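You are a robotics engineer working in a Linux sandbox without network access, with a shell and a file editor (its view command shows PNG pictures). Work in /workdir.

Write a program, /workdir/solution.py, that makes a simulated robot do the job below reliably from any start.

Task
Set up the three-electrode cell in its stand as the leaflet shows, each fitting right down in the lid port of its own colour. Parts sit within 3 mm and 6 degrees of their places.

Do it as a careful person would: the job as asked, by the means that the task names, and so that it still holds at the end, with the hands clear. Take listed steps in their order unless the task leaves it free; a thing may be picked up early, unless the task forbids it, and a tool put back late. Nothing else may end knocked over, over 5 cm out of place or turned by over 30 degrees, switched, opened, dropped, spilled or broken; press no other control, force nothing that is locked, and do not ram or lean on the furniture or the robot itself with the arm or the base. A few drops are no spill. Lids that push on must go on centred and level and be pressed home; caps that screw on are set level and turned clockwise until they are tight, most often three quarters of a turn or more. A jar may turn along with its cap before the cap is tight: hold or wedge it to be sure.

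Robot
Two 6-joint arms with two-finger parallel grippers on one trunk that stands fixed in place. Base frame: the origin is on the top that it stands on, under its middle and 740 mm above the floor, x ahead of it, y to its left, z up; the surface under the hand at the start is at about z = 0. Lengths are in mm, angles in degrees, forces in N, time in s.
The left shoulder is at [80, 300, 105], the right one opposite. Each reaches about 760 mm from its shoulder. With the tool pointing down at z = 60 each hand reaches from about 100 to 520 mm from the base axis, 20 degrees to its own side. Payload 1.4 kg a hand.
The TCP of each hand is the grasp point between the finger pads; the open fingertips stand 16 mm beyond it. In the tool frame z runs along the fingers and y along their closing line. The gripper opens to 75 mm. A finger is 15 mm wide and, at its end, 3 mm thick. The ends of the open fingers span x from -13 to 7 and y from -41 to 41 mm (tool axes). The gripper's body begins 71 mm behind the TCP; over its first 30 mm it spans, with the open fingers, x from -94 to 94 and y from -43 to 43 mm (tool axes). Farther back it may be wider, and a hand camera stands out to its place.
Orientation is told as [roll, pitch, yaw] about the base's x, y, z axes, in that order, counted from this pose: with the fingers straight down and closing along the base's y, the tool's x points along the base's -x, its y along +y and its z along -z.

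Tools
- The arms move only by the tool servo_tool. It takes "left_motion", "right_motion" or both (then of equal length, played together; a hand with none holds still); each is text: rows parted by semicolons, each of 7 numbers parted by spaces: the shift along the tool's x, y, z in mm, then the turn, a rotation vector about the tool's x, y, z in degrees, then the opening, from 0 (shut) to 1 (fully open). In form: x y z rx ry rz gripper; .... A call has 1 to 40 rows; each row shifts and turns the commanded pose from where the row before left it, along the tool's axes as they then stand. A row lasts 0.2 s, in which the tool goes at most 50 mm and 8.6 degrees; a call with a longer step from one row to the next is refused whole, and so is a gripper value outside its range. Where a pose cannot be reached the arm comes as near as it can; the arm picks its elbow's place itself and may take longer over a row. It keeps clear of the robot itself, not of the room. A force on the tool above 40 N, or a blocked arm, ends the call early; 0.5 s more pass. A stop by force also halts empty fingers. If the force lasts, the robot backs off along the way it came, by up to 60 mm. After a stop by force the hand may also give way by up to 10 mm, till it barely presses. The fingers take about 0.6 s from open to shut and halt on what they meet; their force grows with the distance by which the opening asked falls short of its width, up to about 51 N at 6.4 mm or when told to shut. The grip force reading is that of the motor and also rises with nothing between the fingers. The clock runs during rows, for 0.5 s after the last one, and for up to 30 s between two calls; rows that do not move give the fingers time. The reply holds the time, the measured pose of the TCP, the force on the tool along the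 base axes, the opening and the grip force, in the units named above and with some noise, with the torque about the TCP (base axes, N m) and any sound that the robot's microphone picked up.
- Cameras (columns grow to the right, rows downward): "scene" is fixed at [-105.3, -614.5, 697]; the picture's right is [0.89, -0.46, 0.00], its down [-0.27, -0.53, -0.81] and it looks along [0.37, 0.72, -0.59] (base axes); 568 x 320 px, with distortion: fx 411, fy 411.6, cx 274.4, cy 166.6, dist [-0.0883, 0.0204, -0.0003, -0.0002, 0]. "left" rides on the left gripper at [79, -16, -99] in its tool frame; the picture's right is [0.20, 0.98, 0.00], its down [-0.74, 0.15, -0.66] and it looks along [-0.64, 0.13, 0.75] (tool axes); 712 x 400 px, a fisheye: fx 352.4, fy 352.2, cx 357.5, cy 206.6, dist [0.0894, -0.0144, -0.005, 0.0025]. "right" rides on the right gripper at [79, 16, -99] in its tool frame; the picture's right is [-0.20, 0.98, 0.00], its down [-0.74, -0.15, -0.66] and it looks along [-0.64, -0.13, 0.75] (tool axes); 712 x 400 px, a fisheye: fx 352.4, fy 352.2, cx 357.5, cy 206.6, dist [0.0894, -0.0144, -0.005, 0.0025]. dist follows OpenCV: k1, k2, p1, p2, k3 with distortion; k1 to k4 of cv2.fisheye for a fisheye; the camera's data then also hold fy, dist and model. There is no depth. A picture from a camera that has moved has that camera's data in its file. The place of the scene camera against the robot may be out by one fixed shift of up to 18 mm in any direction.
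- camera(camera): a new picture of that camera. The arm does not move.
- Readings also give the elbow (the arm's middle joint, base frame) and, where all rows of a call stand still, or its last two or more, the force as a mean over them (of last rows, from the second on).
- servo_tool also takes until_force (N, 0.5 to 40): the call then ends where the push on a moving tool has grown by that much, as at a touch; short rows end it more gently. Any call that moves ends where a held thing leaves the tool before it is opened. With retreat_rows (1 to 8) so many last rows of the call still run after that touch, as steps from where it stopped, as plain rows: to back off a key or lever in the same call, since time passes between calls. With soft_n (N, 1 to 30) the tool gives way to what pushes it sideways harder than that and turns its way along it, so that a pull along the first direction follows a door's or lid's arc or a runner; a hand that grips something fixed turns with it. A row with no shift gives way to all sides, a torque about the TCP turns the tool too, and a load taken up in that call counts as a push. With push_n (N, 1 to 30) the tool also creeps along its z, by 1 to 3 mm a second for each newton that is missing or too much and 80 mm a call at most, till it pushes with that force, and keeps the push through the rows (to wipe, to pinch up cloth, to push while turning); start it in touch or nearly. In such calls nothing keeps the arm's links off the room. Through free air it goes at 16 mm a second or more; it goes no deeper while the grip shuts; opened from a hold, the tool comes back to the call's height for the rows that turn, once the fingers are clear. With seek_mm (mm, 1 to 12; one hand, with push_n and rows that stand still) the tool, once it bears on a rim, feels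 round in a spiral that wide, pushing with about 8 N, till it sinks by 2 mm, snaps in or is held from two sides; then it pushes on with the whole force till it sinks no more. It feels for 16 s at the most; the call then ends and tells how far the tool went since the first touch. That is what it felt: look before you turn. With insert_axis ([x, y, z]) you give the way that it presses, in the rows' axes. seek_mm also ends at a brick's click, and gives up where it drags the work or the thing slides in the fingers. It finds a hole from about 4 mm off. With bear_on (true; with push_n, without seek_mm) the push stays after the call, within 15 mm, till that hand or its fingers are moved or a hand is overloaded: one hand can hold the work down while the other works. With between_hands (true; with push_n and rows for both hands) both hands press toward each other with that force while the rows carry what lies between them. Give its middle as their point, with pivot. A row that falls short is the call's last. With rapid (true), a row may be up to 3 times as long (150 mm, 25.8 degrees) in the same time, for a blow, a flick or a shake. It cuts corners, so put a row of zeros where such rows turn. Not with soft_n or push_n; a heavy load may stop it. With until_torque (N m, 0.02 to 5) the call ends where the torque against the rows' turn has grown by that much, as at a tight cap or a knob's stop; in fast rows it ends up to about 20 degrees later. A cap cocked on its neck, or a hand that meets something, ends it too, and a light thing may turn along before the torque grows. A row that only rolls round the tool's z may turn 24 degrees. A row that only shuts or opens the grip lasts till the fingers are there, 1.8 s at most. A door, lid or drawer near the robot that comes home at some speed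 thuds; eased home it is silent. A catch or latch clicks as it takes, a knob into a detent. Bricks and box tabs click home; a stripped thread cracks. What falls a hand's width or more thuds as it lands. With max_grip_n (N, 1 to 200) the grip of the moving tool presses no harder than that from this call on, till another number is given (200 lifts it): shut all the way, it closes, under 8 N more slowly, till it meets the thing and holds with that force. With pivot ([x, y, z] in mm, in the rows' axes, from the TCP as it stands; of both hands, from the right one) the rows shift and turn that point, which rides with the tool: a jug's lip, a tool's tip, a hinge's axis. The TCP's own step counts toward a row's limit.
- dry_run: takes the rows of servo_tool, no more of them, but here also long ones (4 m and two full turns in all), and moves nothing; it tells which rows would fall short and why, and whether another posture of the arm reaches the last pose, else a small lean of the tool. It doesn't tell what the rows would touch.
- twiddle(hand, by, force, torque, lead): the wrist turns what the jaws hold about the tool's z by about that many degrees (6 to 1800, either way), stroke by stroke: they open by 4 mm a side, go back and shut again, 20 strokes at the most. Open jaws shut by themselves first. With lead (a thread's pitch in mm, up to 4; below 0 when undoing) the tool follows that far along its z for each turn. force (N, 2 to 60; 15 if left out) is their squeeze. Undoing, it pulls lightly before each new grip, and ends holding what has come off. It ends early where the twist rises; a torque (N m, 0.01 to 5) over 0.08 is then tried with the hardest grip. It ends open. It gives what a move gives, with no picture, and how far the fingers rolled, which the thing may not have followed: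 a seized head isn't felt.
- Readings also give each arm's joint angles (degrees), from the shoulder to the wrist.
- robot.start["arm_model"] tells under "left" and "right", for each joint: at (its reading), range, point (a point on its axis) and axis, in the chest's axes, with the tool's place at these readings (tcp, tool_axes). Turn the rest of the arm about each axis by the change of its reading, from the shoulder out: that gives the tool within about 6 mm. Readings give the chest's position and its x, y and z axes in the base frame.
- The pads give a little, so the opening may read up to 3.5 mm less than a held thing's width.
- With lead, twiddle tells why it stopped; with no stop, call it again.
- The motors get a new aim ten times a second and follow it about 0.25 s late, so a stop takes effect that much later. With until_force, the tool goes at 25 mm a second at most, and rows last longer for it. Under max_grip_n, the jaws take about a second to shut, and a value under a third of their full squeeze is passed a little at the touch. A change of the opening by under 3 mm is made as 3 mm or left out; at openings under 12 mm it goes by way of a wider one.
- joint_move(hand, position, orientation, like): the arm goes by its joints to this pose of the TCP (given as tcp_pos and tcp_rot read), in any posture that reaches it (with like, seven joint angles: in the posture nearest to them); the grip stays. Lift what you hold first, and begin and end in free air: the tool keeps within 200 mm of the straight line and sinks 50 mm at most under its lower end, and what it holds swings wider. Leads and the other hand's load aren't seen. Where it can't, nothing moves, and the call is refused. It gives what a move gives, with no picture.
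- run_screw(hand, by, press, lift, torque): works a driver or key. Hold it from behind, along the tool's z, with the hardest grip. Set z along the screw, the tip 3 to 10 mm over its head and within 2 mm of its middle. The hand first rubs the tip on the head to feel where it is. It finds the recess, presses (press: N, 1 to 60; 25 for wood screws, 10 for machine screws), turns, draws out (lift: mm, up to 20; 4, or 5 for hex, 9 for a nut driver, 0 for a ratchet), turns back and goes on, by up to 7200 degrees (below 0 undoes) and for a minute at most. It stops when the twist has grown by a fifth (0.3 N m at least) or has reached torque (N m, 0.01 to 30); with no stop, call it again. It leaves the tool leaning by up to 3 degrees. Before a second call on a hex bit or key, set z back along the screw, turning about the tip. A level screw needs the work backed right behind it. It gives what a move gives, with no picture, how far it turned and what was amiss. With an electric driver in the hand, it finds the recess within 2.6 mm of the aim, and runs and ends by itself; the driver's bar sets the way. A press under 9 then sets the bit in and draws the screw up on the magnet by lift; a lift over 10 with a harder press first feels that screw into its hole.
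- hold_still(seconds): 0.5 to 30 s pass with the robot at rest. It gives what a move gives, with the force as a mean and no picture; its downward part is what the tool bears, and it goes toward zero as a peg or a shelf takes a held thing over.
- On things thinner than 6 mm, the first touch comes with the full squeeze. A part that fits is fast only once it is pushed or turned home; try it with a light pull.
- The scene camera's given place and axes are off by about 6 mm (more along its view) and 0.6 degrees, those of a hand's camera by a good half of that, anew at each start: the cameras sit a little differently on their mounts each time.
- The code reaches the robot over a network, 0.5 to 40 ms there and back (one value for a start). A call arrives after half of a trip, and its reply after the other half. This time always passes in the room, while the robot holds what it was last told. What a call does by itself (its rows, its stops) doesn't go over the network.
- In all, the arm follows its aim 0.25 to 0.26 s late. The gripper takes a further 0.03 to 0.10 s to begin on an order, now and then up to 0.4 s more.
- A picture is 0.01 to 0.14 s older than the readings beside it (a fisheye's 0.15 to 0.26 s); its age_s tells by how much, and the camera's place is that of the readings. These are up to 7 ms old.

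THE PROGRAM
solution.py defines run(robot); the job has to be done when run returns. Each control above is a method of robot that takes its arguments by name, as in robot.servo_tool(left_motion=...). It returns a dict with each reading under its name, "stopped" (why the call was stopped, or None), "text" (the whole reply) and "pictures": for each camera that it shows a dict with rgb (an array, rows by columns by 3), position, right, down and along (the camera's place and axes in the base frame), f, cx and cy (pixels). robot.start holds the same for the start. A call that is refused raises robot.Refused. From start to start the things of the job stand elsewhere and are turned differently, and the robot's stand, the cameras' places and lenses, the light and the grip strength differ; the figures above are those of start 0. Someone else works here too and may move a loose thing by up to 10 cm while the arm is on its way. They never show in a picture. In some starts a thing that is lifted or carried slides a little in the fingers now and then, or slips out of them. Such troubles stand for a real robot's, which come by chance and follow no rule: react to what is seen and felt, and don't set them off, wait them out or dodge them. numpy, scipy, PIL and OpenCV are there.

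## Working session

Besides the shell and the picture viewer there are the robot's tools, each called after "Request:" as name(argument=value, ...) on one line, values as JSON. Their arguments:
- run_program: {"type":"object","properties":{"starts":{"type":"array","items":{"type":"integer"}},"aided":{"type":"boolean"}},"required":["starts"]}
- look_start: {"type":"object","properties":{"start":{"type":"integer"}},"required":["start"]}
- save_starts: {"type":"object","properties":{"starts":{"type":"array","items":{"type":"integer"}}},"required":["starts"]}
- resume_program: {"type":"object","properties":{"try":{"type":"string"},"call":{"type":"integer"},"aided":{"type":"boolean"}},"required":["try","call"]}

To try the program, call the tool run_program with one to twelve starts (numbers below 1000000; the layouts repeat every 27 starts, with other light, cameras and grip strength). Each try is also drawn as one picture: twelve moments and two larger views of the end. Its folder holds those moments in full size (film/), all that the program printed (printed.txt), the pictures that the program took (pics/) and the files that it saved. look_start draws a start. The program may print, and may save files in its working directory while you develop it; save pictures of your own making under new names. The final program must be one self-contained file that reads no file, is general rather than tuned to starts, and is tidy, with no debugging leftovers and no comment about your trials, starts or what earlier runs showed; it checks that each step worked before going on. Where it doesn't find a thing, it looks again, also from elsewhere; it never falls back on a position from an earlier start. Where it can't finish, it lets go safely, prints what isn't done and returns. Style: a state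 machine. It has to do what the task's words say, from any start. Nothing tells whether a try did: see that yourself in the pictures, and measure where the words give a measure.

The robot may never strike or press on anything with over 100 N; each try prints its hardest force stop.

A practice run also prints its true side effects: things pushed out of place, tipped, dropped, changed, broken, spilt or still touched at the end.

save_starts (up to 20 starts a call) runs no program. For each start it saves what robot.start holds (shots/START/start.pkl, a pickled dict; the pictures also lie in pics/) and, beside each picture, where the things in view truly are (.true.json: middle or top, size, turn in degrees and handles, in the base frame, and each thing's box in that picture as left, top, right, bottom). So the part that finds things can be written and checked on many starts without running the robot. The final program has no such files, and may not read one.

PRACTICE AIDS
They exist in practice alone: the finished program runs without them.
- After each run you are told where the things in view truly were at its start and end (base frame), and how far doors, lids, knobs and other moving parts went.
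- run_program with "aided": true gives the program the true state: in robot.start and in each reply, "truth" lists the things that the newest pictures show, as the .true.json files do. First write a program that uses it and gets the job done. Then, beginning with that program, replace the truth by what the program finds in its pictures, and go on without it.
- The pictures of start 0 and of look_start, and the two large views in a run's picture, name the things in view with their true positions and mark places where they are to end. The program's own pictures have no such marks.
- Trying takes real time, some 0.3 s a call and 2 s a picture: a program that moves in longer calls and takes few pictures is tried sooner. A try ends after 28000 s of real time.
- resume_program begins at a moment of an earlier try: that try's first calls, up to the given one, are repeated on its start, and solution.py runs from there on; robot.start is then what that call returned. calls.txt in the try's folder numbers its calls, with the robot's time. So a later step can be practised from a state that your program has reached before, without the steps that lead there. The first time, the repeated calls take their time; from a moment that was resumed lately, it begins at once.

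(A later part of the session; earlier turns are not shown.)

Request:
run_program(starts=[3001,3004,3007,3010,3013,3016,3019,3022,3024,3026])

```text
start 3001: the program ran to its end; ended at 567 s after 251 calls; force stops 0; side effects: none; picture: runs/028_start3001/film.png
truly, at the start (base frame, mm): cell stand middle [331.0, -220.0, 18.0], turned -84.0 degrees; glass cell middle [291.0, -36.0, 35.0], turned -31.0 degrees; cell lid middle [175.0, -35.0, 10.0], turned 12.0 degrees; port stopper middle [247.0, -461.0, 77.0], turned -72.0 degrees; counter electrode middle [222.0, -385.0, 73.0], turned -72.0 degrees; reference electrode middle [259.0, -499.0, 80.0], turned -72.0 degrees; working electrode middle [235.0, -423.0, 87.0], turned -72.0 degrees; electrode holder middle [247.0, -461.0, 39.0], turned -72.0 degrees; box of nitrile gloves middle [660.0, 300.0, 33.0], turned -86.0 degrees
truly, at the end (base frame, mm): cell stand middle [331.0, -220.0, 18.0], turned -84.0 degrees; glass cell middle [332.0, -220.0, 50.0], turned -60.0 degrees; cell lid middle [332.0, -220.0, 85.0], turned -84.0 degrees; port stopper middle [314.0, -222.0, 94.0], turned 30.0 degrees; gas tube middle [349.0, -218.0, 83.0], turned 30.0 degrees; counter electrode middle [330.0, -203.0, 90.0], turned -41.0 degrees; reference electrode middle [334.0, -237.0, 97.0], turned -16.0 degrees; working electrode middle [332.0, -220.0, 104.0], turned -26.0 degrees; electrode holder middle [247.0, -461.0, 39.0], turned -72.0 degrees
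The cell is set up.

start 3004: the program ran to its end; ended at 676 s after 277 calls; force stops 0; side effects: none; picture: runs/028_start3004/film.png
truly, at the start (base frame, mm): cell stand middle [248.0, -237.0, 18.0], turned 152.0 degrees; glass cell middle [204.0, -101.0, 35.0], turned -117.0 degrees; cell lid middle [490.0, -58.0, 10.0], turned 36.0 degrees; port stopper middle [263.0, -487.0, 77.0], turned -122.0 degrees; gas tube middle [220.0, -555.0, 66.0], turned -122.0 degrees; counter electrode middle [306.0, -420.0, 73.0], turned -122.0 degrees; reference electrode middle [241.0, -521.0, 80.0], turned -122.0 degrees; working electrode middle [284.0, -454.0, 87.0], turned -122.0 degrees; electrode holder middle [263.0, -487.0, 39.0], turned -122.0 degrees; box of nitrile gloves middle [660.0, 200.0, 33.0], turned -86.0 degrees
truly, at the end (base frame, mm): cell stand middle [248.0, -237.0, 18.0], turned 152.0 degrees; glass cell middle [249.0, -237.0, 50.0], turned -157.0 degrees; cell lid middle [250.0, -237.0, 85.0], turned 152.0 degrees; port stopper middle [258.0, -222.0, 94.0], turned 29.0 degrees; gas tube middle [241.0, -253.0, 83.0], turned -91.0 degrees; counter electrode middle [265.0, -246.0, 90.0], turned -67.0 degrees; reference electrode middle [234.0, -230.0, 97.0], turned -56.0 degrees; working electrode middle [250.0, -238.0, 104.0], turned -92.0 degrees; electrode holder middle [263.0, -487.0, 39.0], turned -122.0 degrees; leaflet middle [558.0, -369.0, 133.0], turned -84.0 degrees
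Setback: the yellow did not go in.
Setback: the yellow did not go in.
Setback: the yellow did not go in.
Setback: the green did not go in.
The cell is set up.

start 3007: the program ran to its end; ended at 524 s after 244 calls; force stops 0; side effects: none; picture: runs/028_start3007/film.png
truly, at the start (base frame, mm): cell stand middle [298.0, -299.0, 18.0], turned 19.0 degrees; glass cell middle [177.0, -153.0, 35.0], turned -120.0 degrees; cell lid middle [266.0, -27.0, 10.0], turned -1.0 degrees; port stopper middle [245.0, -514.0, 77.0], turned -69.0 degrees; gas tube middle [273.0, -589.0, 66.0], turned -69.0 degrees; counter electrode middle [216.0, -439.0, 73.0], turned -69.0 degrees; reference electrode middle [259.0, -552.0, 80.0], turned -69.0 degrees; working electrode middle [231.0, -477.0, 87.0], turned -69.0 degrees; leaflet middle [572.0, -410.0, 133.0], turned -71.0 degrees; electrode holder middle [245.0, -514.0, 39.0], turned -69.0 degrees; box of nitrile gloves middle [660.0, 200.0, 33.0], turned -86.0 degrees
truly, at the end (base frame, mm): cell stand middle [298.0, -299.0, 18.0], turned 19.0 degrees; glass cell middle [299.0, -300.0, 50.0], turned -160.0 degrees; cell lid middle [299.0, -300.0, 85.0], turned 18.0 degrees; port stopper middle [305.0, -316.0, 94.0], turned 3.0 degrees; gas tube middle [294.0, -283.0, 83.0], turned 11.0 degrees; counter electrode middle [283.0, -305.0, 90.0], turned 0.0 degrees; reference electrode middle [316.0, -294.0, 97.0], turned -2.0 degrees; working electrode middle [299.0, -300.0, 104.0], turned -2.0 degrees; electrode holder middle [245.0, -514.0, 39.0], turned -69.0 degrees; leaflet middle [572.0, -410.0, 133.0], turned -71.0 degrees
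Setback: the yellow did not go in.
The cell is set up.

start 3010: the program ran to its end; ended at 580 s after 262 calls; force stops 0; side effects: none; picture: runs/028_start3010/film.png
truly, at the start (base frame, mm): cell stand middle [134.0, 118.0, 18.0], turned 85.0 degrees; glass cell middle [261.0, 232.0, 35.0], turned 68.0 degrees; cell lid middle [353.0, 397.0, 10.0], turned -122.0 degrees; port stopper middle [257.0, -119.0, 77.0], turned -111.0 degrees; gas tube middle [229.0, -194.0, 66.0], turned -111.0 degrees; counter electrode middle [286.0, -45.0, 73.0], turned -111.0 degrees; reference electrode middle [243.0, -157.0, 80.0], turned -111.0 degrees; working electrode middle [272.0, -82.0, 87.0], turned -111.0 degrees; electrode holder middle [257.0, -119.0, 39.0], turned -111.0 degrees; leaflet middle [580.0, 96.0, 133.0], turned -108.0 degrees; cap middle [660.0, -360.0, 129.0], turned -80.0 degrees; lab bottle middle [660.0, -360.0, 68.0], turned -80.0 degrees; box of nitrile gloves middle [660.0, 600.0, 33.0], turned -86.0 degrees
truly, at the end (base frame, mm): cell stand middle [134.0, 118.0, 18.0], turned 85.0 degrees; glass cell middle [134.0, 118.0, 50.0], turned 13.0 degrees; cell lid middle [134.0, 118.0, 85.0], turned 86.0 degrees; port stopper middle [152.0, 116.0, 94.0], turned -75.0 degrees; gas tube middle [117.0, 119.0, 83.0], turned -84.0 degrees; counter electrode middle [133.0, 100.0, 90.0], turned -87.0 degrees; reference electrode middle [135.0, 135.0, 97.0], turned -66.0 degrees; working electrode middle [134.0, 118.0, 104.0], turned -70.0 degrees; electrode holder middle [257.0, -119.0, 39.0], turned -111.0 degrees; cap middle [660.0, -360.0, 129.0], turned -80.0 degrees; leaflet middle [580.0, 96.0, 133.0], turned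 -108.0 degrees
Setback: the yellow did not go in.
Setback: the yellow did not go in.
The cell is set up.

start 3013: the program ran to its end; ended at 502 s after 216 calls; force stops 0; side effects: none; picture: runs/028_start3013/film.png
truly, at the start (base frame, mm): cell stand middle [250.0, -317.0, 18.0], turned -114.0 degrees; glass cell middle [339.0, -178.0, 35.0], turned -12.0 degrees; cell lid middle [355.0, -17.0, 10.0], turned -53.0 degrees; gas tube middle [189.0, -622.0, 66.0], turned -104.0 degrees; reference electrode middle [199.0, -583.0, 80.0], turned -104.0 degrees; working electrode middle [219.0, -506.0, 87.0], turned -104.0 degrees; leaflet middle [541.0, -189.0, 133.0], turned -89.0 degrees; box of nitrile gloves middle [660.0, 200.0, 33.0], turned -86.0 degrees; electrode holder middle [209.0, -545.0, 39.0], turned -104.0 degrees
truly, at the end (base frame, mm): cell stand middle [250.0, -317.0, 18.0], turned -114.0 degrees; glass cell middle [251.0, -318.0, 50.0], turned -54.0 degrees; cell lid middle [251.0, -318.0, 85.0], turned -116.0 degrees; port stopper middle [236.0, -310.0, 94.0], turned 0.0 degrees; gas tube middle [267.0, -325.0, 83.0], turned -5.0 degrees; counter electrode middle [259.0, -302.0, 90.0], turned -48.0 degrees; reference electrode middle [244.0, -334.0, 97.0], turned -48.0 degrees; working electrode middle [251.0, -318.0, 104.0], turned -42.0 degrees; electrode holder middle [209.0, -545.0, 39.0], turned -104.0 degrees; leaflet middle [541.0, -189.0, 133.0], turned -89.0 degrees
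The cell is set up.

start 3016: the simulator could not run this start; take another

start 3019: the program ran to its end; ended at 554 s after 230 calls; force stops 0; side effects: none; picture: runs/028_start3019/film.png
truly, at the start (base frame, mm): cell stand middle [313.0, 234.0, 18.0], turned -145.0 degrees; glass cell middle [554.0, 248.0, 35.0], turned -27.0 degrees; cell lid middle [499.0, 337.0, 10.0], turned 105.0 degrees; port stopper middle [339.0, 81.0, 77.0], turned -130.0 degrees; gas tube middle [287.0, 20.0, 66.0], turned -130.0 degrees; counter electrode middle [390.0, 142.0, 73.0], turned -130.0 degrees; reference electrode middle [313.0, 50.0, 80.0], turned -130.0 degrees; working electrode middle [364.0, 111.0, 87.0], turned -130.0 degrees; cap middle [283.0, -368.0, 129.0], turned -125.0 degrees; lab bottle middle [283.0, -368.0, 68.0], turned -125.0 degrees; electrode holder middle [339.0, 81.0, 39.0], turned -130.0 degrees; leaflet middle [564.0, 20.0, 133.0], turned -137.0 degrees; conical flask middle [198.0, -453.0, 73.0], turned -135.0 degrees
truly, at the end (base frame, mm): cell stand middle [313.0, 234.0, 18.0], turned -145.0 degrees; glass cell middle [314.0, 234.0, 50.0], turned -53.0 degrees; cell lid middle [313.0, 235.0, 85.0], turned -145.0 degrees; port stopper middle [303.0, 249.0, 94.0], turned -17.0 degrees; gas tube middle [323.0, 221.0, 83.0], turned -26.0 degrees; counter electrode middle [328.0, 245.0, 90.0], turned -100.0 degrees; reference electrode middle [299.0, 225.0, 97.0], turned -105.0 degrees; working electrode middle [313.0, 235.0, 104.0], turned -81.0 degrees; cap middle [283.0, -368.0, 129.0], turned -125.0 degrees; lab bottle middle [283.0, -368.0, 68.0], turned -125.0 degrees; conical flask middle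 [198.0, -453.0, 73.0], turned -135.0 degrees; electrode holder middle [339.0, 81.0, 39.0], turned -130.0 degrees
The cell is set up.

start 3022: the program ran to its end; ended at 517 s after 218 calls; force stops 0; side effects: none; picture: runs/028_start3022/film.png
truly, at the start (base frame, mm): cell stand middle [259.0, -272.0, 18.0], turned -8.0 degrees; glass cell middle [315.0, -137.0, 35.0], turned -44.0 degrees; cell lid middle [53.0, -116.0, 10.0], turned -51.0 degrees; port stopper middle [199.0, -487.0, 77.0], turned -122.0 degrees; gas tube middle [156.0, -555.0, 66.0], turned -122.0 degrees; counter electrode middle [241.0, -419.0, 73.0], turned -122.0 degrees; reference electrode middle [178.0, -521.0, 80.0], turned -122.0 degrees; working electrode middle [220.0, -453.0, 87.0], turned -122.0 degrees; leaflet middle [540.0, -270.0, 133.0], turned -78.0 degrees; box of nitrile gloves middle [610.0, 250.0, 33.0], turned -86.0 degrees; electrode holder middle [199.0, -487.0, 39.0], turned -122.0 degrees
truly, at the end (base frame, mm): cell stand middle [259.0, -272.0, 18.0], turned -8.0 degrees; glass cell middle [260.0, -273.0, 50.0], turned -62.0 degrees; cell lid middle [260.0, -274.0, 85.0], turned -8.0 degrees; port stopper middle [258.0, -291.0, 94.0], turned 13.0 degrees; gas tube middle [262.0, -257.0, 83.0], turned 20.0 degrees; counter electrode middle [243.0, -272.0, 90.0], turned -75.0 degrees; reference electrode middle [277.0, -276.0, 97.0], turned -52.0 degrees; working electrode middle [260.0, -274.0, 104.0], turned -60.0 degrees; electrode holder middle [199.0, -487.0, 39.0], turned -122.0 degrees; leaflet middle [540.0, -270.0, 133.0], turned -78.0 degrees; box of nitrile gloves middle [610.0, 250.0, 33.0], turned -86.0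 degrees
The cell is set up.

start 3024: the program ran to its end; ended at 558 s after 230 calls; force stops 0; side effects: none; picture: runs/028_start3024/film.png
truly, at the start (base frame, mm): cell stand middle [293.0, 167.0, 18.0], turned -149.0 degrees; glass cell middle [370.0, 338.0, 35.0], turned 109.0 degrees; cell lid middle [352.0, 427.0, 10.0], turned 163.0 degrees; port stopper middle [137.0, -91.0, 77.0], turned -93.0 degrees; gas tube middle [134.0, -171.0, 66.0], turned -93.0 degrees; counter electrode middle [141.0, -11.0, 73.0], turned -93.0 degrees; reference electrode middle [136.0, -131.0, 80.0], turned -93.0 degrees; working electrode middle [139.0, -51.0, 87.0], turned -93.0 degrees; leaflet middle [536.0, 200.0, 133.0], turned -90.0 degrees; cap middle [610.0, -310.0, 129.0], turned -80.0 degrees; lab bottle middle [610.0, -310.0, 68.0], turned -80.0 degrees; conical flask middle [610.0, -430.0, 73.0], turned -90.0 degrees; electrode holder middle [137.0, -91.0, 39.0], turned -93.0 degrees; box of nitrile gloves middle [610.0, 650.0, 33.0], turned -86.0 degrees
truly, at the end (base frame, mm): cell stand middle [293.0, 167.0, 18.0], turned -149.0 degrees; glass cell middle [293.0, 167.0, 50.0], turned 79.0 degrees; cell lid middle [294.0, 167.0, 85.0], turned -149.0 degrees; port stopper middle [285.0, 182.0, 94.0], turned -34.0 degrees; gas tube middle [303.0, 152.0, 83.0], turned -41.0 degrees; counter electrode middle [309.0, 176.0, 90.0], turned -44.0 degrees; reference electrode middle [279.0, 158.0, 97.0], turned -48.0 degrees; working electrode middle [294.0, 168.0, 104.0], turned -36.0 degrees; electrode holder middle [137.0, -91.0, 39.0], turned -93.0 degrees; leaflet middle [536.0, 200.0, 133.0], turned -90.0 degrees;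 cap middle [610.0, -310.0, 129.0], turned -80.0 degrees; conical flask middle [610.0, -430.0, 73.0], turned -90.0 degrees; lab bottle middle [610.0, -310.0, 68.0], turned -80.0 degrees
Setback: the blue did not go in.
The cell is set up.

start 3026: the program ran to its end; ended at 858 s after 322 calls; force stops 0; side effects: none; picture: runs/028_start3026/film.png
truly, at the start (base frame, mm): cell stand middle [230.0, 159.0, 18.0], turned 130.0 degrees; glass cell middle [234.0, 329.0, 35.0], turned -68.0 degrees; cell lid middle [366.0, 405.0, 10.0], turned -14.0 degrees; gas tube middle [169.0, -164.0, 66.0], turned -71.0 degrees; counter electrode middle [117.0, -13.0, 73.0], turned -71.0 degrees; reference electrode middle [156.0, -126.0, 80.0], turned -71.0 degrees; working electrode middle [130.0, -51.0, 87.0], turned -71.0 degrees; cap middle [610.0, -310.0, 129.0], turned -80.0 degrees; lab bottle middle [610.0, -310.0, 68.0], turned -80.0 degrees; leaflet middle [560.0, 115.0, 133.0], turned -96.0 degrees; conical flask middle [610.0, -430.0, 73.0], turned -90.0 degrees; electrode holder middle [143.0, -88.0, 39.0], turned -71.0 degrees; box of nitrile gloves middle [610.0, 650.0, 33.0], turned -86.0 degrees
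truly, at the end (base frame, mm): cell stand middle [230.0, 159.0, 18.0], turned 130.0 degrees; glass cell middle [231.0, 159.0, 50.0], turned 71.0 degrees; cell lid middle [231.0, 160.0, 85.0], turned 132.0 degrees; port stopper middle [244.0, 171.0, 94.0], turned -43.0 degrees; gas tube middle [218.0, 148.0, 83.0], turned -87.0 degrees; counter electrode middle [243.0, 146.0, 90.0], turned -16.0 degrees; reference electrode middle [219.0, 172.0, 97.0], turned -27.0 degrees; working electrode middle [231.0, 160.0, 104.0], turned -39.0 degrees; electrode holder middle [143.0, -88.0, 39.0], turned -71.0 degrees; cap middle [610.0, -310.0, 129.0], turned -80.0 degrees; conical flask middle [610.0, -430.0, 73.0], turned -90.0 degrees; lab bottle middle [610.0, -310.0, 68.0], turned -80.0 degrees; leaflet middle [560.0, 115.0, 133.0], turned -96.0 degrees
Setback: the left arm stopped short (stopped in row 11 (left hand): the held thing left the tool; the commanded pose is now the measured one).
Setback: the cell is not where it was.
Setback: the cell is not to be found.
Setback: the cell is not to be found.
The cell is set up.
```

View /workdir/runs/028_start3026/film.png

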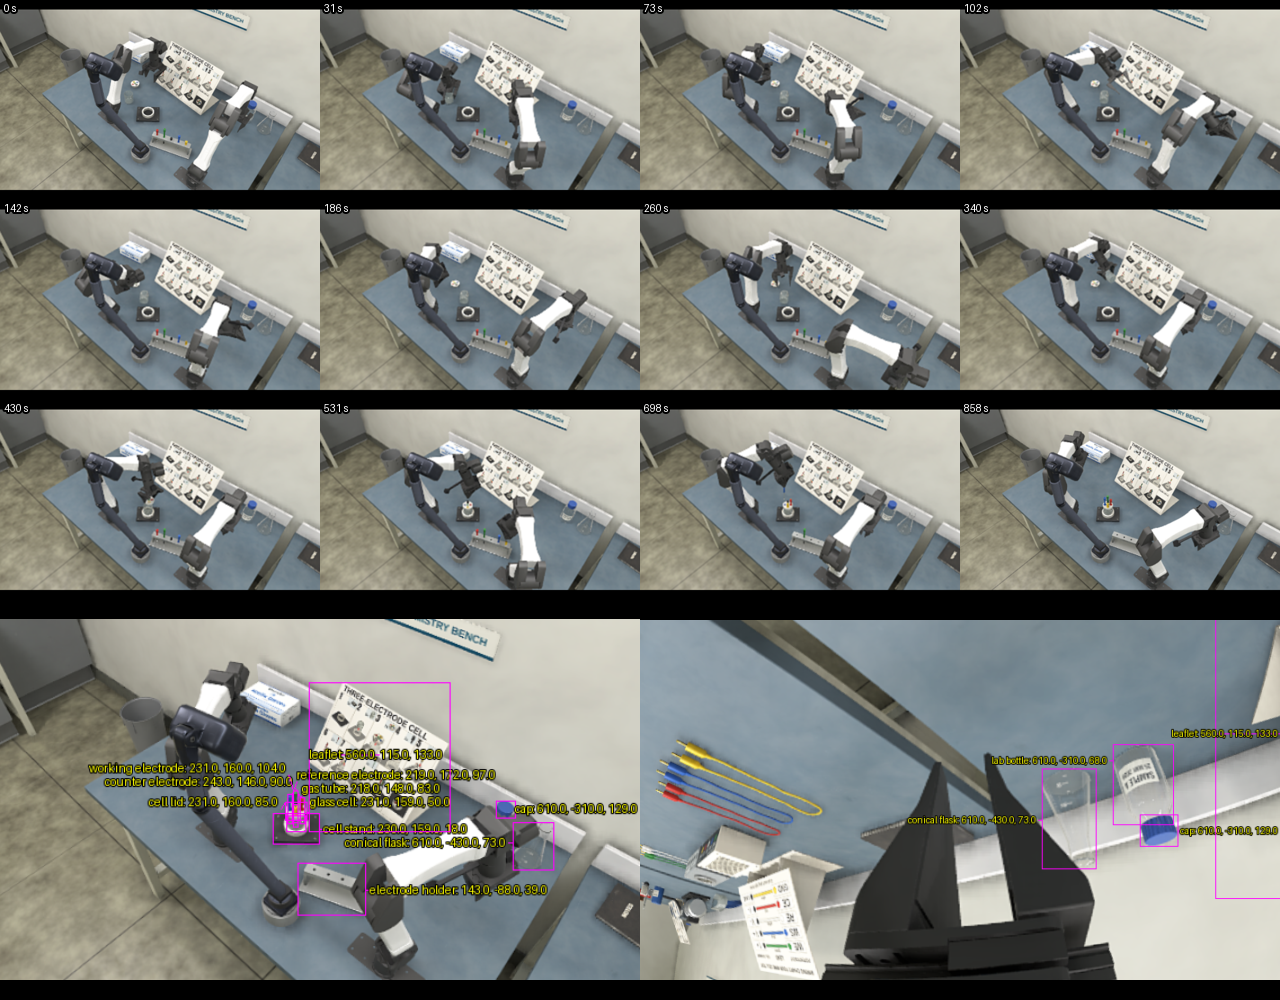

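```bash
cd /workdir/runs/028_start3026; ls . | head; ls pics | grep png | head -60 | tr '\n' ' '; sed -n '14,30p' calls.txt | tr '\n' ';'; cat pics/$(ls pics | grep json | sed -n 12p)
```

```text
calls.txt
film
film.png
pics
printed.txt
solution.py
000_left.png 000_right.png 000_scene.png 005_left.png 008_right.png 011_left.png 013_left.png 025_left.png 030_right.png 032_left.png 035_right.png 038_left.png 041_left.png 044_right.png 047_left.png 049_right.png 052_left.png 054_left.png 057_left.png 059_right.png 062_left.png 065_left.png 070_right.png 072_right.png 075_right.png 077_left.png 080_right.png 082_right.png 085_left.png 087_right.png 090_right.png 093_right.png 095_left.png 097_right.png 100_right.png 102_left.png 107_left.png 109_left.png 112_left.png 114_left.png 120_left.png 124_right.png 126_right.png 131_left.png 133_left.png 141_left.png 143_right.png 145_right.png 146_left.png 149_right.png 153_right.png 155_right.png 158_left.png 159_right.png 162_left.png 164_left.png 171_left.png 173_right.png 175_right.png 176_left.png 14 41.3 s servo_tool;15 43.1 s servo_tool;16 45.7 s servo_tool;17 48.3 s servo_tool;18 48.4 s camera;19 50.8 s servo_tool;20 53.3 s servo_tool;21 56.8 s servo_tool;22 56.8 s camera;23 61.5 s servo_tool;24 61.5 s camera;25 73.5 s servo_tool;26 73.5 s camera;27 81.1 s servo_tool;28 81.1 s camera;29 90.4 s servo_tool;30 90.4 s camera;{"position": [264.0, 72.1, 343.1], "right": [0.225, -0.9727, 0.0584], "down": [-0.9537, -0.2075, 0.2177], "along": [-0.1996, -0.1047, -0.9743], "f": 352.4, "cx": 357.5, "cy": 206.6, "fy": 352.2, "dist": [0.0894, -0.0144, -0.005, 0.0025], "model": "fisheye", "age_s": 0.185}
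```

```bash
cd /workdir; md5sum solution.py; wc -l solution.py src/*.py; cat runs/028_start3026/printed.txt; ls runs/028_start3026 runs/028_start3026/pics | head -150
```

```text
87e980af1b0a1b5a74cc3fa1200915ec  solution.py
  2102 solution.py
   114 src/10_geometry.py
   287 src/20_arm.py
   115 src/30_room.py
   114 src/40_view.py
   226 src/45_shapes.py
   167 src/50_fit.py
   122 src/55_model.py
   240 src/60_eyes.py
   195 src/70_plan.py
   546 src/80_job.py
  4228 total
Setback: the left arm stopped short (stopped in row 11 (left hand): the held thing left the tool; the commanded pose is now the measured one).
Setback: the cell is not where it was.
Setback: the cell is not to be found.
Setback: the cell is not to be found.
The cell is set up.
runs/028_start3026:
calls.txt
film
film.png
pics
printed.txt
solution.py

runs/028_start3026/pics:
000_left.json
000_left.png
000_right.json
000_right.png
000_scene.json
000_scene.png
005_left.json
005_left.png
008_right.json
008_right.png
011_left.json
011_left.png
013_left.json
013_left.png
025_left.json
025_left.png
030_right.json
030_right.png
032_left.json
032_left.png
035_right.json
035_right.png
038_left.json
038_left.png
041_left.json
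041_left.png
044_right.json
044_right.png
047_left.json
047_left.png
049_right.json
049_right.png
052_left.json
052_left.png
054_left.json
054_left.png
057_left.json
057_left.png
059_right.json
059_right.png
062_left.json
062_left.png
065_left.json
065_left.png
070_right.json
070_right.png
072_right.json
072_right.png
075_right.json
075_right.png
077_left.json
077_left.png
080_right.json
080_right.png
082_right.json
082_right.png
085_left.json
085_left.png
087_right.json
087_right.png
090_right.json
090_right.png
093_right.json
093_right.png
095_left.json
095_left.png
097_right.json
097_right.png
100_right.json
100_right.png
102_left.json
102_left.png
107_left.json
107_left.png
109_left.json
109_left.png
112_left.json
112_left.png
114_left.json
114_left.png
120_left.json
120_left.png
124_right.json
124_right.png
126_right.json
126_right.png
131_left.json
131_left.png
133_left.json
133_left.png
141_left.json
141_left.png
143_right.json
143_right.png
145_right.json
145_right.png
146_left.json
146_left.png
149_right.json
149_right.png
153_right.json
153_right.png
155_right.json
155_right.png
158_left.json
158_left.png
159_right.json
159_right.png
162_left.json
162_left.png
164_left.json
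164_left.png
171_left.json
171_left.png
173_right.json
173_right.png
175_right.json
175_right.png
176_left.json
176_left.png
179_right.json
179_right.png
182_right.json
182_right.png
185_right.json
185_right.png
188_left.json
188_left.png
189_right.json
189_right.png
192_left.json
192_left.png
195_left.json
195_left.png
200_left.json
200_left.png
202_right.json
202_right.png
204_right.json
204_right.png
205_left.json
```

```bash
cd /workdir; cat src/80_job.py
```

```text
# ---------------------------------------------------------------- the job

OVERHEAD = 190  # The height from which a hand first looks down on a part.
HOVER = 4  # How far over its seat the tip of a part is centred.
PATIENCE = 12  # After so many setbacks with one part, the job is given up.


def note(*words): #DEV
    print(*words) #DEV


class Job:
    """The state machine. Each state is a method that returns the next one; Trouble leads to recover."""

    def __init__(self, robot):
        left, right = self.arms = Arm(robot, "left"), Arm(robot, "right")
        left.other, right.other = right, left
        self.model = Model(self.arms)
        self.things = self.model.things
        self.eyes = Eyes(robot, self.model)
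        self.plan = Planner(robot, self.model, self.eyes)
        self.places = {name: (self.things[part.parent], part.seat) for name, part in PARTS.items()}
        self.slots = {name: (self.things["rack"], shift([x, 0, RACK_TOP])) for name, x in SLOTS.items()}
        for name, slot in self.slots.items():
            self.model.put(self.things[name], *slot, IN_HOLE)
        self.todo, self.setbacks, self.inspections = list(PARTS), 0, 0
        self.name = self.origin = self.goal = self.arm = self.hold = self.height = self.rise = self.twist = None

    def run(self, state):
        while state:
            note("--", state.__name__, self.name) #DEV
            try:
                state = state() if self.setbacks < PATIENCE + 8 else self.finish()
            except (Trouble, ValueError) as trouble:
                print("Setback: %s." % trouble)
                self.setbacks += 1
                state = self.recover
        print("Not done: %s." % ", ".join(self.todo) if self.todo else "The cell is set up.")

    # ---- helpers

    @property
    def thing(self):
        return self.things[self.name]

    @property
    def part(self):
        return PARTS[self.name]

    @property
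    def parking(self):
        """Whether the part is on its way to somewhere else than its place."""
        return self.goal is not self.places[self.name]

    def parking_place(self):
        """The part's slot in the rack, or else a free spot on the table."""
        return self.slots.get(self.name) or (None, self.plan.free_spot(self.name, self.place(self.name)))

    def goals(self):
        """Where to take the part, best first: to its place, to a parking place or, if it lies on its side, to where it
        lies so that it can be stood up."""
        W, places = self.model.pose(self.thing), [self.places[self.name], self.parking_place()]
        yield from places[:1] if self.thing.parent is self.things["rack"] else places
        for yaw in range(0, 360, 30) if lying(W) else ():
            spot = self.plan.free_spot(self.name, self.place(self.name))
            spot = spot @ turn(2, yaw * RAD) @ shift(W[:3, 3] * [-1, -1, 0]) @ W
            if any(self.plan.grip(self.name, spot, *place) for place in places):
                yield None, spot

    def place(self, name):
        """The pose in which a part belongs at the end."""
        parent, local = self.places[name]
        return self.model.pose(parent) @ local

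    def seat(self, name, x=None):
        """The pose that a part is bound for: its place or, for the present part, its goal."""
        parent, local = self.goal if name == self.name else self.places[name]
        return self.model.pose(parent, x) @ local

    def lid_astray(self):
        """How far the lid is shifted (x, y) and turned from its place over the stand, and that place."""
        place = self.model.pose(self.things["stand"]) @ PARTS["cell"].seat @ self.places["lid"][1]
        M = inv(place) @ self.model.pose(self.things["lid"])
        return M[:2, 3], yaw_of(M), place

    def in_hand(self):
        """The part's pose in the tool frame."""
        return inv(self.arm.hand()) @ self.model.pose(self.thing)

    def offset(self, name):
        """Where a part's tip is from where it belongs, in the axes of its seat, and the covariance of that."""
        def tip(x):
            M = inv(self.seat(name, x)) @ self.model.pose(self.things[name], x)
            return shift(apply(M, [tip_of(name)])[..., 0, :] - tip_of(name))

        M, spread = self.model.expect(tip)
        return M[:3, 3], spread[:3, :3]

    def lean(self, name):
        """By how many degrees a part leans in its seat."""
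        return lean_of(inv(self.seat(name)) @ self.model.pose(self.things[name])) / RAD

    def travel(self, arm, q, level=None):
        """Takes an arm to a posture by a free way, first clearing the other arm out of it if need be."""
        if arm.spare(q) < 0:
            raise Trouble("the %s arm cannot reach there" % arm.side)
        if not self.model.children(arm.other):
            path = self.plan.room(arm, others=[]).route(arm.q, q, level)
            self.give_way(arm.other, path[::max(1, len(path) // 6)][::-1], q)
        path = self.plan.room(arm).route(arm.q, q, level)
        arm.follow(path, 200 if level is None else 120)

    def give_way(self, arm, *postures):
        """Moves an idle arm aside if it is near the other arm in one of these postures."""
        room = self.plan.room(arm, others=np.vstack(postures))
        if room.apart(arm.q[None])[0] < 35:
            rests = np.array([self.rest(arm, side * RAD) for side in (0, 25, 50, 75)])
            goal = rests[np.argmax(np.minimum(room.clearance(rests), 25) + np.minimum(room.apart(rests), 60))]
            arm.follow(self.plan.room(arm).route(arm.q, goal), 200)

    @staticmethod
    def rest(arm, outward, radius=200, tilt=20):
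        """A folded posture high over the table, turned outward from straight ahead."""
        yaw = -arm.mirror * outward
        return arm.ik(hand_pose(arm.base + [radius * np.cos(yaw), radius * np.sin(yaw), 215], yaw, tilt * RAD))

    def visit(self, arm, postures):
        """Takes an arm to the first of the postures that it has a free way to."""
        for q in postures:
            with suppress(Trouble):
                return arm.follow(self.plan.room(arm).route(arm.q, q), 200)

    def search(self, names):
        """Looks over the table from ever new places until the named things are found."""
        for _ in range(14):
            missing = [name for name in names if self.things[name].lost]
            blind = [arm for arm in self.arms if not self.eyes.oriented(arm)]
            if not missing and not blind:
                return
            weights = sum(self.eyes.unseen[name] for name in missing or ["stand"])
            arms = [arm for arm in self.arms if not self.model.children(arm)]
            if blind and not self.things["stand"].lost:
                arms = blind[:1]
                weights = 1.0 * (norm(self.eyes.spots - self.model.pose(self.things["stand"])[:3, 3]) < 90)
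            options = {arm: self.plan.overviews(arm, weights) for arm in arms}
            arm = max(arms, key=lambda a: options[a][0][0] if options[a] else -1)
            self.visit(arm, [q for _, q in options[arm]])
            self.eyes.look(arm)
        missing = [name for name in names if self.things[name].lost]
        if missing:
            self.setbacks += 3
            raise Trouble("the %s is not to be found" % " and the ".join(missing))

    def lose(self, thing):
        """Marks a thing on the table as gone from its place, so that it is sought, first of all near there."""
        thing.lost = True
        self.eyes.unseen[thing.name][:] = 0.1 + (norm(self.eyes.spots - self.model.pose(thing)[:3, 3]) < 140)
        raise Trouble("the %s is not where it was" % thing.name)

    def examine(self, arm, points):
        """Has an arm look at some points from close by."""
        self.visit(arm, self.plan.closeups(arm, [arm.other.q] * 2, points, np.eye(3), None))
        return self.eyes.look(arm)

    def watch(self, postures, again=False):
        """Has the idle arm look at the part and its seat from where that tells most, keeping clear of the working
        arm in the postures. With again, it looks from where it is."""
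        watcher, seat = self.arm.other, self.seat(self.name)
        if not again:
            mouth = tip_of(self.name) + [0, 0, self.part.depth]
            middle = inv(self.part.seat)[:2, 3]
            points = apply(seat, np.vstack([mouth + np.outer([4, 10, 20, self.part.depth + 8], UP),
                                            circle(22 if self.name in PORTS else 38, mouth[2] + 1, 6, middle)]))
            if self.name == "lid" and not self.parking:
                points = np.vstack([points, apply(self.seat("cell"), circle(45, 10, 4))])
            R = seat[:3, :3]
            spread = np.linalg.inv(np.linalg.inv(R @ self.offset(self.name)[1] @ R.T) + np.eye(3) / 2 ** 2)
            self.visit(watcher, self.plan.closeups(watcher, postures, points, spread, self.thing))
        return self.eyes.look(watcher)

    def over_seat(self, height, steer=False):
        """The tool's pose that holds the part upright and so high above its seat. With steer, a fitting that is in
        its port takes the lid back to its place, going a little beyond for the play between them."""
        seat = self.seat(self.name)
        if steer and self.name in PORTS and not self.parking:
            moved, turned, place = self.lid_astray()
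            place = place @ upright(*np.clip(-moved / 3, -0.4, 0.4), 0, np.clip(-turned / 2, -1.5 * RAD, 1.5 * RAD))
            seat[:2, 3] = (place @ self.part.seat)[:2, 3]
        return seat @ shift(height * np.round(seat[2, :3])) @ self.twist @ inv(self.in_hand())

    def column(self):
        """The working arm's postures high over the seat, just over it and in it."""
        return self.arm.solve(np.array([self.over_seat(height) for height in (self.rise, self.part.depth, 0)]))

    def run_in(self, beyond=0):
        """A stroke that ends with the part's tip just over its seat, or goes on so far."""
        tip = apply(self.in_hand(), [tip_of(self.name)])[0]
        self.arm.stroke(self.over_seat(self.part.depth + HOVER), tip, -UP, beyond)

    def disturb(self):
        """Allows for the play of the cell and of the parts in their seats, after one of them was touched."""
        for name, play in dict(cell=doubt(0.4, 0.4, 0, 0.3, 0.3, 0), lid=doubt(0.3, 0.3, 0.05, 0.2, 0.2, 2)).items():
            if name not in self.todo:
                self.model.loosen(self.things[name], play)
        for name in self.model.children(self.things["lid"]):
            self.model.loosen(self.things[name], doubt(0.15, 0.15, 0, 0.7, 0.7, 0))

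    def raise_hand(self, arm, least):
        """Takes a hand straight up by at least so much, and on until it is clear, as far as the arm reaches."""
        heights = np.arange(least % 5, 150, 5)
        poses = shift(np.outer(heights, UP)) @ arm.hand()
        postures = arm.solve(poses)
        reachable = np.minimum.accumulate(arm.spare(postures)) > min(arm.spare(arm.q), 1) - 0.5
        clear = self.plan.room(arm, others=[]).clearance(postures)
        merit = np.minimum(heights - least, 0) + np.minimum(clear, 12) - heights / 1000
        if reachable.any():
            arm.slide(poses[np.argmax(merit[reachable])], 45)

    def sink_hand(self, arm):
        """Takes a hand straight down until it or its load is about to touch something."""
        poses = shift(np.outer(np.arange(0, 300, 3), -UP)) @ arm.hand()
        free = self.plan.room(arm).clearance(arm.solve(poses)) > 0
        arm.slide(poses[max(np.argmin(free) - 1, 0)], 30, free=False)

    def read_label(self):
        """Finds out which long side of the stand has the label, and so which way round the lid goes."""
        for arm, side in [(arm, side) for side in (-1, 1) for arm in self.arms]:
            if abs(self.eyes.label) < 6:
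                edge = [(x, 57 * side, 8) for x in (0, -60, 60)]
                self.examine(arm, apply(self.model.pose(self.things["stand"]), edge))
        note("label", self.eyes.label) #DEV
        self.places["lid"] = self.things["cell"], PARTS["lid"].seat @ turn(2, np.pi * (self.eyes.label < 0))

    def take_hold(self, hold):
        """Supposes that the jaws have centred the part, which had the pose hold in them, and set it square."""
        centre = shift([0, 0, self.height])
        askew = unsmall(hold @ inv(self.hold))
        hold = hold @ centre
        hold[1, 3], hold[:3, :3] = 0, (turn(1, askew[4]) @ self.hold)[:3, :3]
        pivot = shift(hold[:3, 3])
        hold = hold @ inv(centre)
        spread = spread_about(inv(hold) @ pivot, np.array([1.2, 0.25, 1.2, 0.5, 1.2, 0.5])) + doubt(0, 0, 0, 0, 0, 2)
        self.model.put(self.thing, self.arm, hold, spread)

    def set_down(self):
        """Supposes that the part rests on its seat, or somewhat higher, until pictures tell."""
        parent, local = self.goal
        self.thing.fell = lying(local)
        if parent is None:
            pose = local @ self.twist if self.name == "lid" else local
            self.model.put(self.thing, None, pose, resting(local, NUDGED))
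        else:
            self.model.put(self.thing, parent, local, doubt(0.5, 0.5, 3, 0.7, 0.7, 4 * (self.name == "lid")))

    def sits(self, name):
        """Whether a part is right down in its seat and, where that is its business, the lid is not turned."""
        offset = self.offset(name)[0]
        note("sits", name, offset.round(2), "lean %.1f lid %.1f" % (self.lean(name), self.lid_astray()[1] / RAD), self.lid_astray()[0].round(1)) #DEV
        turned = name in ("lid", "blue") and abs(self.lid_astray()[1]) >= 4.5 * RAD
        return offset[2] < 2 and self.lean(name) < 4 and not turned

    def holding(self):
        """Whether the jaws stand as wide as the part."""
        return abs(self.arm.width - self.part.width + 1) < 4

    # ---- states

    def survey(self):
        """Folds both arms up and finds the stand, the parts and the leaflet."""
        for arm in self.arms:
            arm.opening = 0
            outward = -arm.mirror * arm.q[0]
            arm.follow(np.vstack([np.linspace(arm.q, self.rest(arm, outward, 300), 20),
                                  np.linspace(self.rest(arm, outward, 300), self.rest(arm, outward), 20)]), 150)
        for outward in (-40, 10, -15, -65):
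            for arm in self.arms:
                missing = any(self.things[name].lost for name in FOUND) or not self.eyes.oriented(arm)
                if self.eyes.leaflet_score < 0.82 or missing and outward in (-40, 10):
                    self.visit(arm, [self.rest(arm, outward * RAD, 190, 16)])
                    self.eyes.look(arm)
        self.search(FOUND)
        return self.choose

    def choose(self):
        """Takes up the next part and decides how to grip it. If no grip gets it to its place, it is parked first."""
        if not self.todo:
            return self.inspect
        if self.setbacks >= PATIENCE:
            return self.finish
        self.name = self.todo[0]
        self.search({"stand", self.thing.root().name})
        if self.name == "lid":
            self.read_label()
        for self.goal in self.goals():
            grip = self.plan.grip(self.name, self.model.pose(self.thing), *self.goal)
            if grip:
                break
        else:
            self.setbacks += 3
            raise Trouble("no hand can carry the %s to its place" % self.name)
        self.setbacks += self.parking
        self.arm, self.hold, self.height, self.rise = grip
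        note(self.arm.side, "tilt %.0f rise %.0f" % (180 - lean_of(self.hold) / RAD, self.rise)) #DEV
        return self.approach

    def approach(self):
        """Brings the open hand up to the part, checking from above and from close by that it is still there."""
        arm, was, seen = self.arm, self.model.pose(self.thing), {}
        arm.opening = self.part.openings[0] / OPEN
        low = stand_off(self.name)
        high = OVERHEAD - (was @ inv(self.hold))[2, 3]
        for lifts in np.arange(high, low + 25, -15), [low]:
            grip = self.model.pose(self.thing) @ inv(self.hold)
            postures = arm.solve(shift(np.outer(lifts, UP)) @ grip)
            postures = postures[arm.spare(postures) > 1]
            if len(postures):
                self.give_way(arm.other, arm.solve(np.array([grip, shift([0, 0, self.rise]) @ grip])))
                self.travel(arm, postures[0])
                seen = self.eyes.look(arm)
                moved = unsmall(inv(was) @ self.model.pose(self.thing)) / UNITS
                if norm(moved[:3]) > 12 or (self.name != "cell" and abs(moved[5]) > 8):
                    self.setbacks += 1
                    return self.choose
        self.plan.tried.append(self.hold)
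        if seen.get(self.name):
            return self.grasp
        if self.thing.parent is None or not seen.get(self.thing.root().name):
            self.lose(self.thing.root())
        self.setbacks += 1
        return self.retrieve

    def grasp(self):
        """Slides the jaws round the part, centres them and shuts them."""
        arm, part = self.arm, self.part
        grip = self.model.pose(self.thing) @ inv(self.hold)
        point = apply(self.hold, [(0, 0, self.height)])
        arm.slide(grip, 45)
        for attempt in range(5):
            miss = apply(inv(arm.hand()) @ grip, point)[0] - point[0]
            note("grip miss", miss.round(1)) #DEV
            if abs(miss[1]) < (0.9 if self.name in PORTS else 1.5) and norm(miss) < 2.2 + 0.4 * attempt:
                break
            if attempt and norm(miss) > 9:
                raise Trouble("something is in the way of the jaws")
            arm.stroke(grip, point[0], -UP)
        hold, under = self.in_hand(), self.thing.parent
        self.origin = under, inv(self.model.pose(under)) @ self.model.pose(self.thing)
        arm.grip(0, part.force)
        note("width", arm.width, arm.reply[arm.side + "_grasp_force"]) #DEV
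        if not self.holding():
            raise Trouble("the jaws did not shut on the %s" % self.name)
        if under:
            self.model.loosen(self.thing.root(), doubt(0.7, 0.7, 0, 0, 0, 0.4))
        self.take_hold(hold)
        return self.lift

    def lift(self):
        """Draws the part straight up and checks that it came along."""
        self.arm.slide(shift([0, 0, self.rise]) @ self.arm.hand(), 40)
        if not self.holding():
            raise Trouble("the %s slipped out of the jaws" % self.name)
        return self.carry

    def carry(self):
        """Brings the part over its seat and checks there that both are as thought. If it cannot be set down there as it
        is held, it goes to a parking place or back to where it came from."""
        arm = self.arm
        if not self.parking:
            self.search(["stand"])
        for self.goal in self.goal, self.parking_place(), self.origin:
            self.plan.open_up(self.model.pose(self.thing)[:3, 3], self.seat(self.name)[:3, 3])
            self.twist, self.rise = self.plan.setting(arm, self.name, self.seat(self.name), self.goal[0])
            if self.twist is not None:
                break
            self.setbacks += 1
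        else:
            self.sink_hand(arm)
            return self.retrieve
        was, column = self.seat(self.name), self.column()
        self.give_way(arm.other, column)
        self.travel(arm, column[0], arm.hand())
        if not self.holding():
            raise Trouble("the %s slipped out of the jaws" % self.name)
        self.model.loosen(self.thing, self.model.slack(self.thing) / 10)
        seen = self.eyes.look(arm)
        seen.update({name: True for name, shown in self.watch(column).items() if shown})
        if not (self.parking or seen.get("stand") or seen.get(self.part.parent)):
            self.lose(self.things["stand"])
        if norm((self.seat(self.name) - was)[:3, 3]) > 12:
            self.setbacks += 1
            return self.carry
        if not (self.parking or seen.get(self.name)):
            raise Trouble("the %s does not show in the jaws" % self.name)
        return self.align if self.goal[0] else self.lower

    def align(self):
        """Lowers the part to just over its seat and centres it there, seen from two sides."""
        arm, leeway = self.arm, 1.3 if self.name == "cell" else 1
        arm.slide(self.over_seat(self.part.depth + HOVER + 3), 40)
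        self.watch(None, again=True)
        mouth = apply(self.seat(self.name), [tip_of(self.name) + self.part.depth * UP])
        if self.plan.lens(arm).shows(self.model.eye(arm), mouth, 5, 480)[0]:
            self.eyes.look(arm)
        for _ in range(2):
            spread = self.offset(self.name)[1]
            note("offset", self.offset(self.name)[0].round(2), np.sqrt(np.diag(spread)).round(2), "lean %.1f" % self.lean(self.name)) #DEV
            if spread[0, 0] + spread[1, 1] < (0.5 * leeway) ** 2:
                break
            self.watch(self.column())
        for _ in range(3):
            for _ in range(3):
                self.run_in()
                note("   stroke", self.offset(self.name)[0].round(2), "lean %.1f" % self.lean(self.name)) #DEV
                offset = self.offset(self.name)[0]
                if norm(offset[:2]) < 0.8 * leeway or offset[2] < self.part.depth - 2:
                    break
            self.watch(None, again=True)
            offset = self.offset(self.name)[0]
            note("offset", offset.round(2), "lean %.1f" % self.lean(self.name)) #DEV
            if offset[2] < self.part.depth - 2.5 and norm(offset[:2]) < 2:
                return self.lower
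            if norm(offset[:2]) < 1.1 * leeway and self.lean(self.name) < 2:
                break
        return self.enter

    def enter(self):
        """Runs the part into the mouth of its seat and checks that it has gone in."""
        self.run_in(HOVER + 7.4)
        note("entered", self.offset(self.name)[0].round(2), self.arm.force) #DEV
        self.model.loosen(self.thing, self.model.slack(self.thing) / 4)
        self.disturb()
        self.watch(None, again=True)
        offset = self.offset(self.name)[0]
        note("seen", offset.round(2), "lean %.1f" % self.lean(self.name)) #DEV
        if offset[2] > self.part.depth - 3 or not self.holding():
            raise Trouble("the %s did not go in" % self.name)
        return self.lower

    def lower(self):
        """Lowers the part all the way, and again if it stays high or has left the lid out of place."""
        for attempt in range(4):
            if attempt or self.offset(self.name)[0][2] > 20:
                self.arm.slide(self.over_seat(min(12, self.part.depth - 4), True), 30, free=False)
                note("down", self.offset(self.name)[0].round(2), self.arm.force) #DEV
            self.arm.slide(self.over_seat(-min(attempt, 2), True), 25, free=False)
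            note("down", self.offset(self.name)[0].round(2), self.arm.force) #DEV
            self.disturb()
            self.watch(None, again=True)
            moved, turned, _ = self.lid_astray()
            astray = norm(moved) > 1.4 if self.name == "green" else self.name != "cell" and abs(turned) > 2.6 * RAD
            note("seen", self.offset(self.name)[0].round(2), "lean %.1f lid %.1f" % (self.lean(self.name), turned / RAD), moved.round(1)) #DEV
            if self.offset(self.name)[0][2] < 2.5 and (self.parking or not astray):
                break
        return self.release

    def release(self):
        """Opens the jaws and draws the hand straight up."""
        self.arm.grip(self.part.openings[1])
        self.set_down()
        self.raise_hand(self.arm, stand_off(self.name))
        self.disturb()
        return self.choose if self.parking else self.check

    def check(self):
        """Looks whether the part sits right down in its seat, and if it seems not to, again from elsewhere."""
        seen = self.eyes.look(self.arm).get(self.name)
        for attempt in range(3):
            if attempt:
                self.set_down()
            seen = self.watch([self.arm.q] * 2, again=not attempt).get(self.name) or seen and not attempt
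            if seen and self.sits(self.name):
                self.todo.remove(self.name)
                self.setbacks, self.plan.tried = 0, []
                return self.choose
        raise Trouble("the %s does not sit right" % self.name)

    def inspect(self):
        """Looks over the finished cell, from several sides if need be. Fittings that are amiss are put in once more."""
        self.inspections += 1
        amiss = list(PARTS)[1:]
        for arm in self.arms * 2:
            if amiss:
                for name in amiss:
                    self.model.loosen(self.things[name], doubt(0, 0, 1.5, 0, 0, 0))
                seen = self.examine(arm, apply(self.seat("lid"), circle(22, LID_TOP, 6)))
                amiss = [name for name in amiss if seen.get(name) is False or not self.sits(name)]
        note("amiss", amiss) #DEV
        self.todo = amiss
        return self.choose if amiss and "lid" not in amiss and self.inspections < 2 else self.finish

    def recover(self):
        """Gets the hand clear after a setback and goes back to the step that makes up for it."""
        if self.arm is None:
            return self.survey if self.setbacks < PATIENCE / 2 else self.finish
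        if self.thing.parent is not self.arm:
            self.arm.grip(max(self.arm.width, self.part.openings[1]))
            self.raise_hand(self.arm, 25)
            return self.choose
        if not self.holding():
            return self.retrieve
        if not self.parking and (self.setbacks % 5 == 0 or self.setbacks >= PATIENCE):
            self.goal = self.parking_place()
        self.raise_hand(self.arm, 15)
        return self.carry

    def retrieve(self):
        """Looks for a missing part in its slot and in its seat. If it is in neither, it is sought on the table."""
        arm, thing = self.arm, self.thing
        below = upright(*self.model.pose(thing)[:2, 3], 0, 0)
        self.model.put(thing, None, below, NUDGED)
        thing.lost = True
        with suppress(Trouble):
            arm.grip(self.part.openings[0])
            self.raise_hand(arm, 25)
        for self.goal in filter(None, (self.slots.get(self.name), self.places[self.name])):
            for watcher in arm, arm.other:
                self.set_down()
                points = apply(self.seat(self.name), circle(8, self.part.grips[0][0], 4))
                seen = self.examine(watcher, points).get(self.name)
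                if seen:
                    return self.choose if self.parking else self.check
                if seen is False:
                    break
        self.model.put(thing, None, below, NUDGED)
        thing.fell = True
        self.lose(thing)

    def finish(self):
        """Puts down what is still held and folds both arms up, clear of everything."""
        for arm in self.arms:
            if self.model.children(arm):
                with suppress(Trouble, ValueError):
                    self.sink_hand(arm)
                with suppress(Trouble, ValueError):
                    arm.grip(self.part.openings[0])
                    self.thing.lost = True
                    self.raise_hand(arm, stand_off(self.name))
            with suppress(Trouble, ValueError):
                self.visit(arm, [self.rest(arm, side * RAD) for side in (25, 0, 50)])


def run(robot):
    job = Job(robot)
    job.run(job.survey)
```

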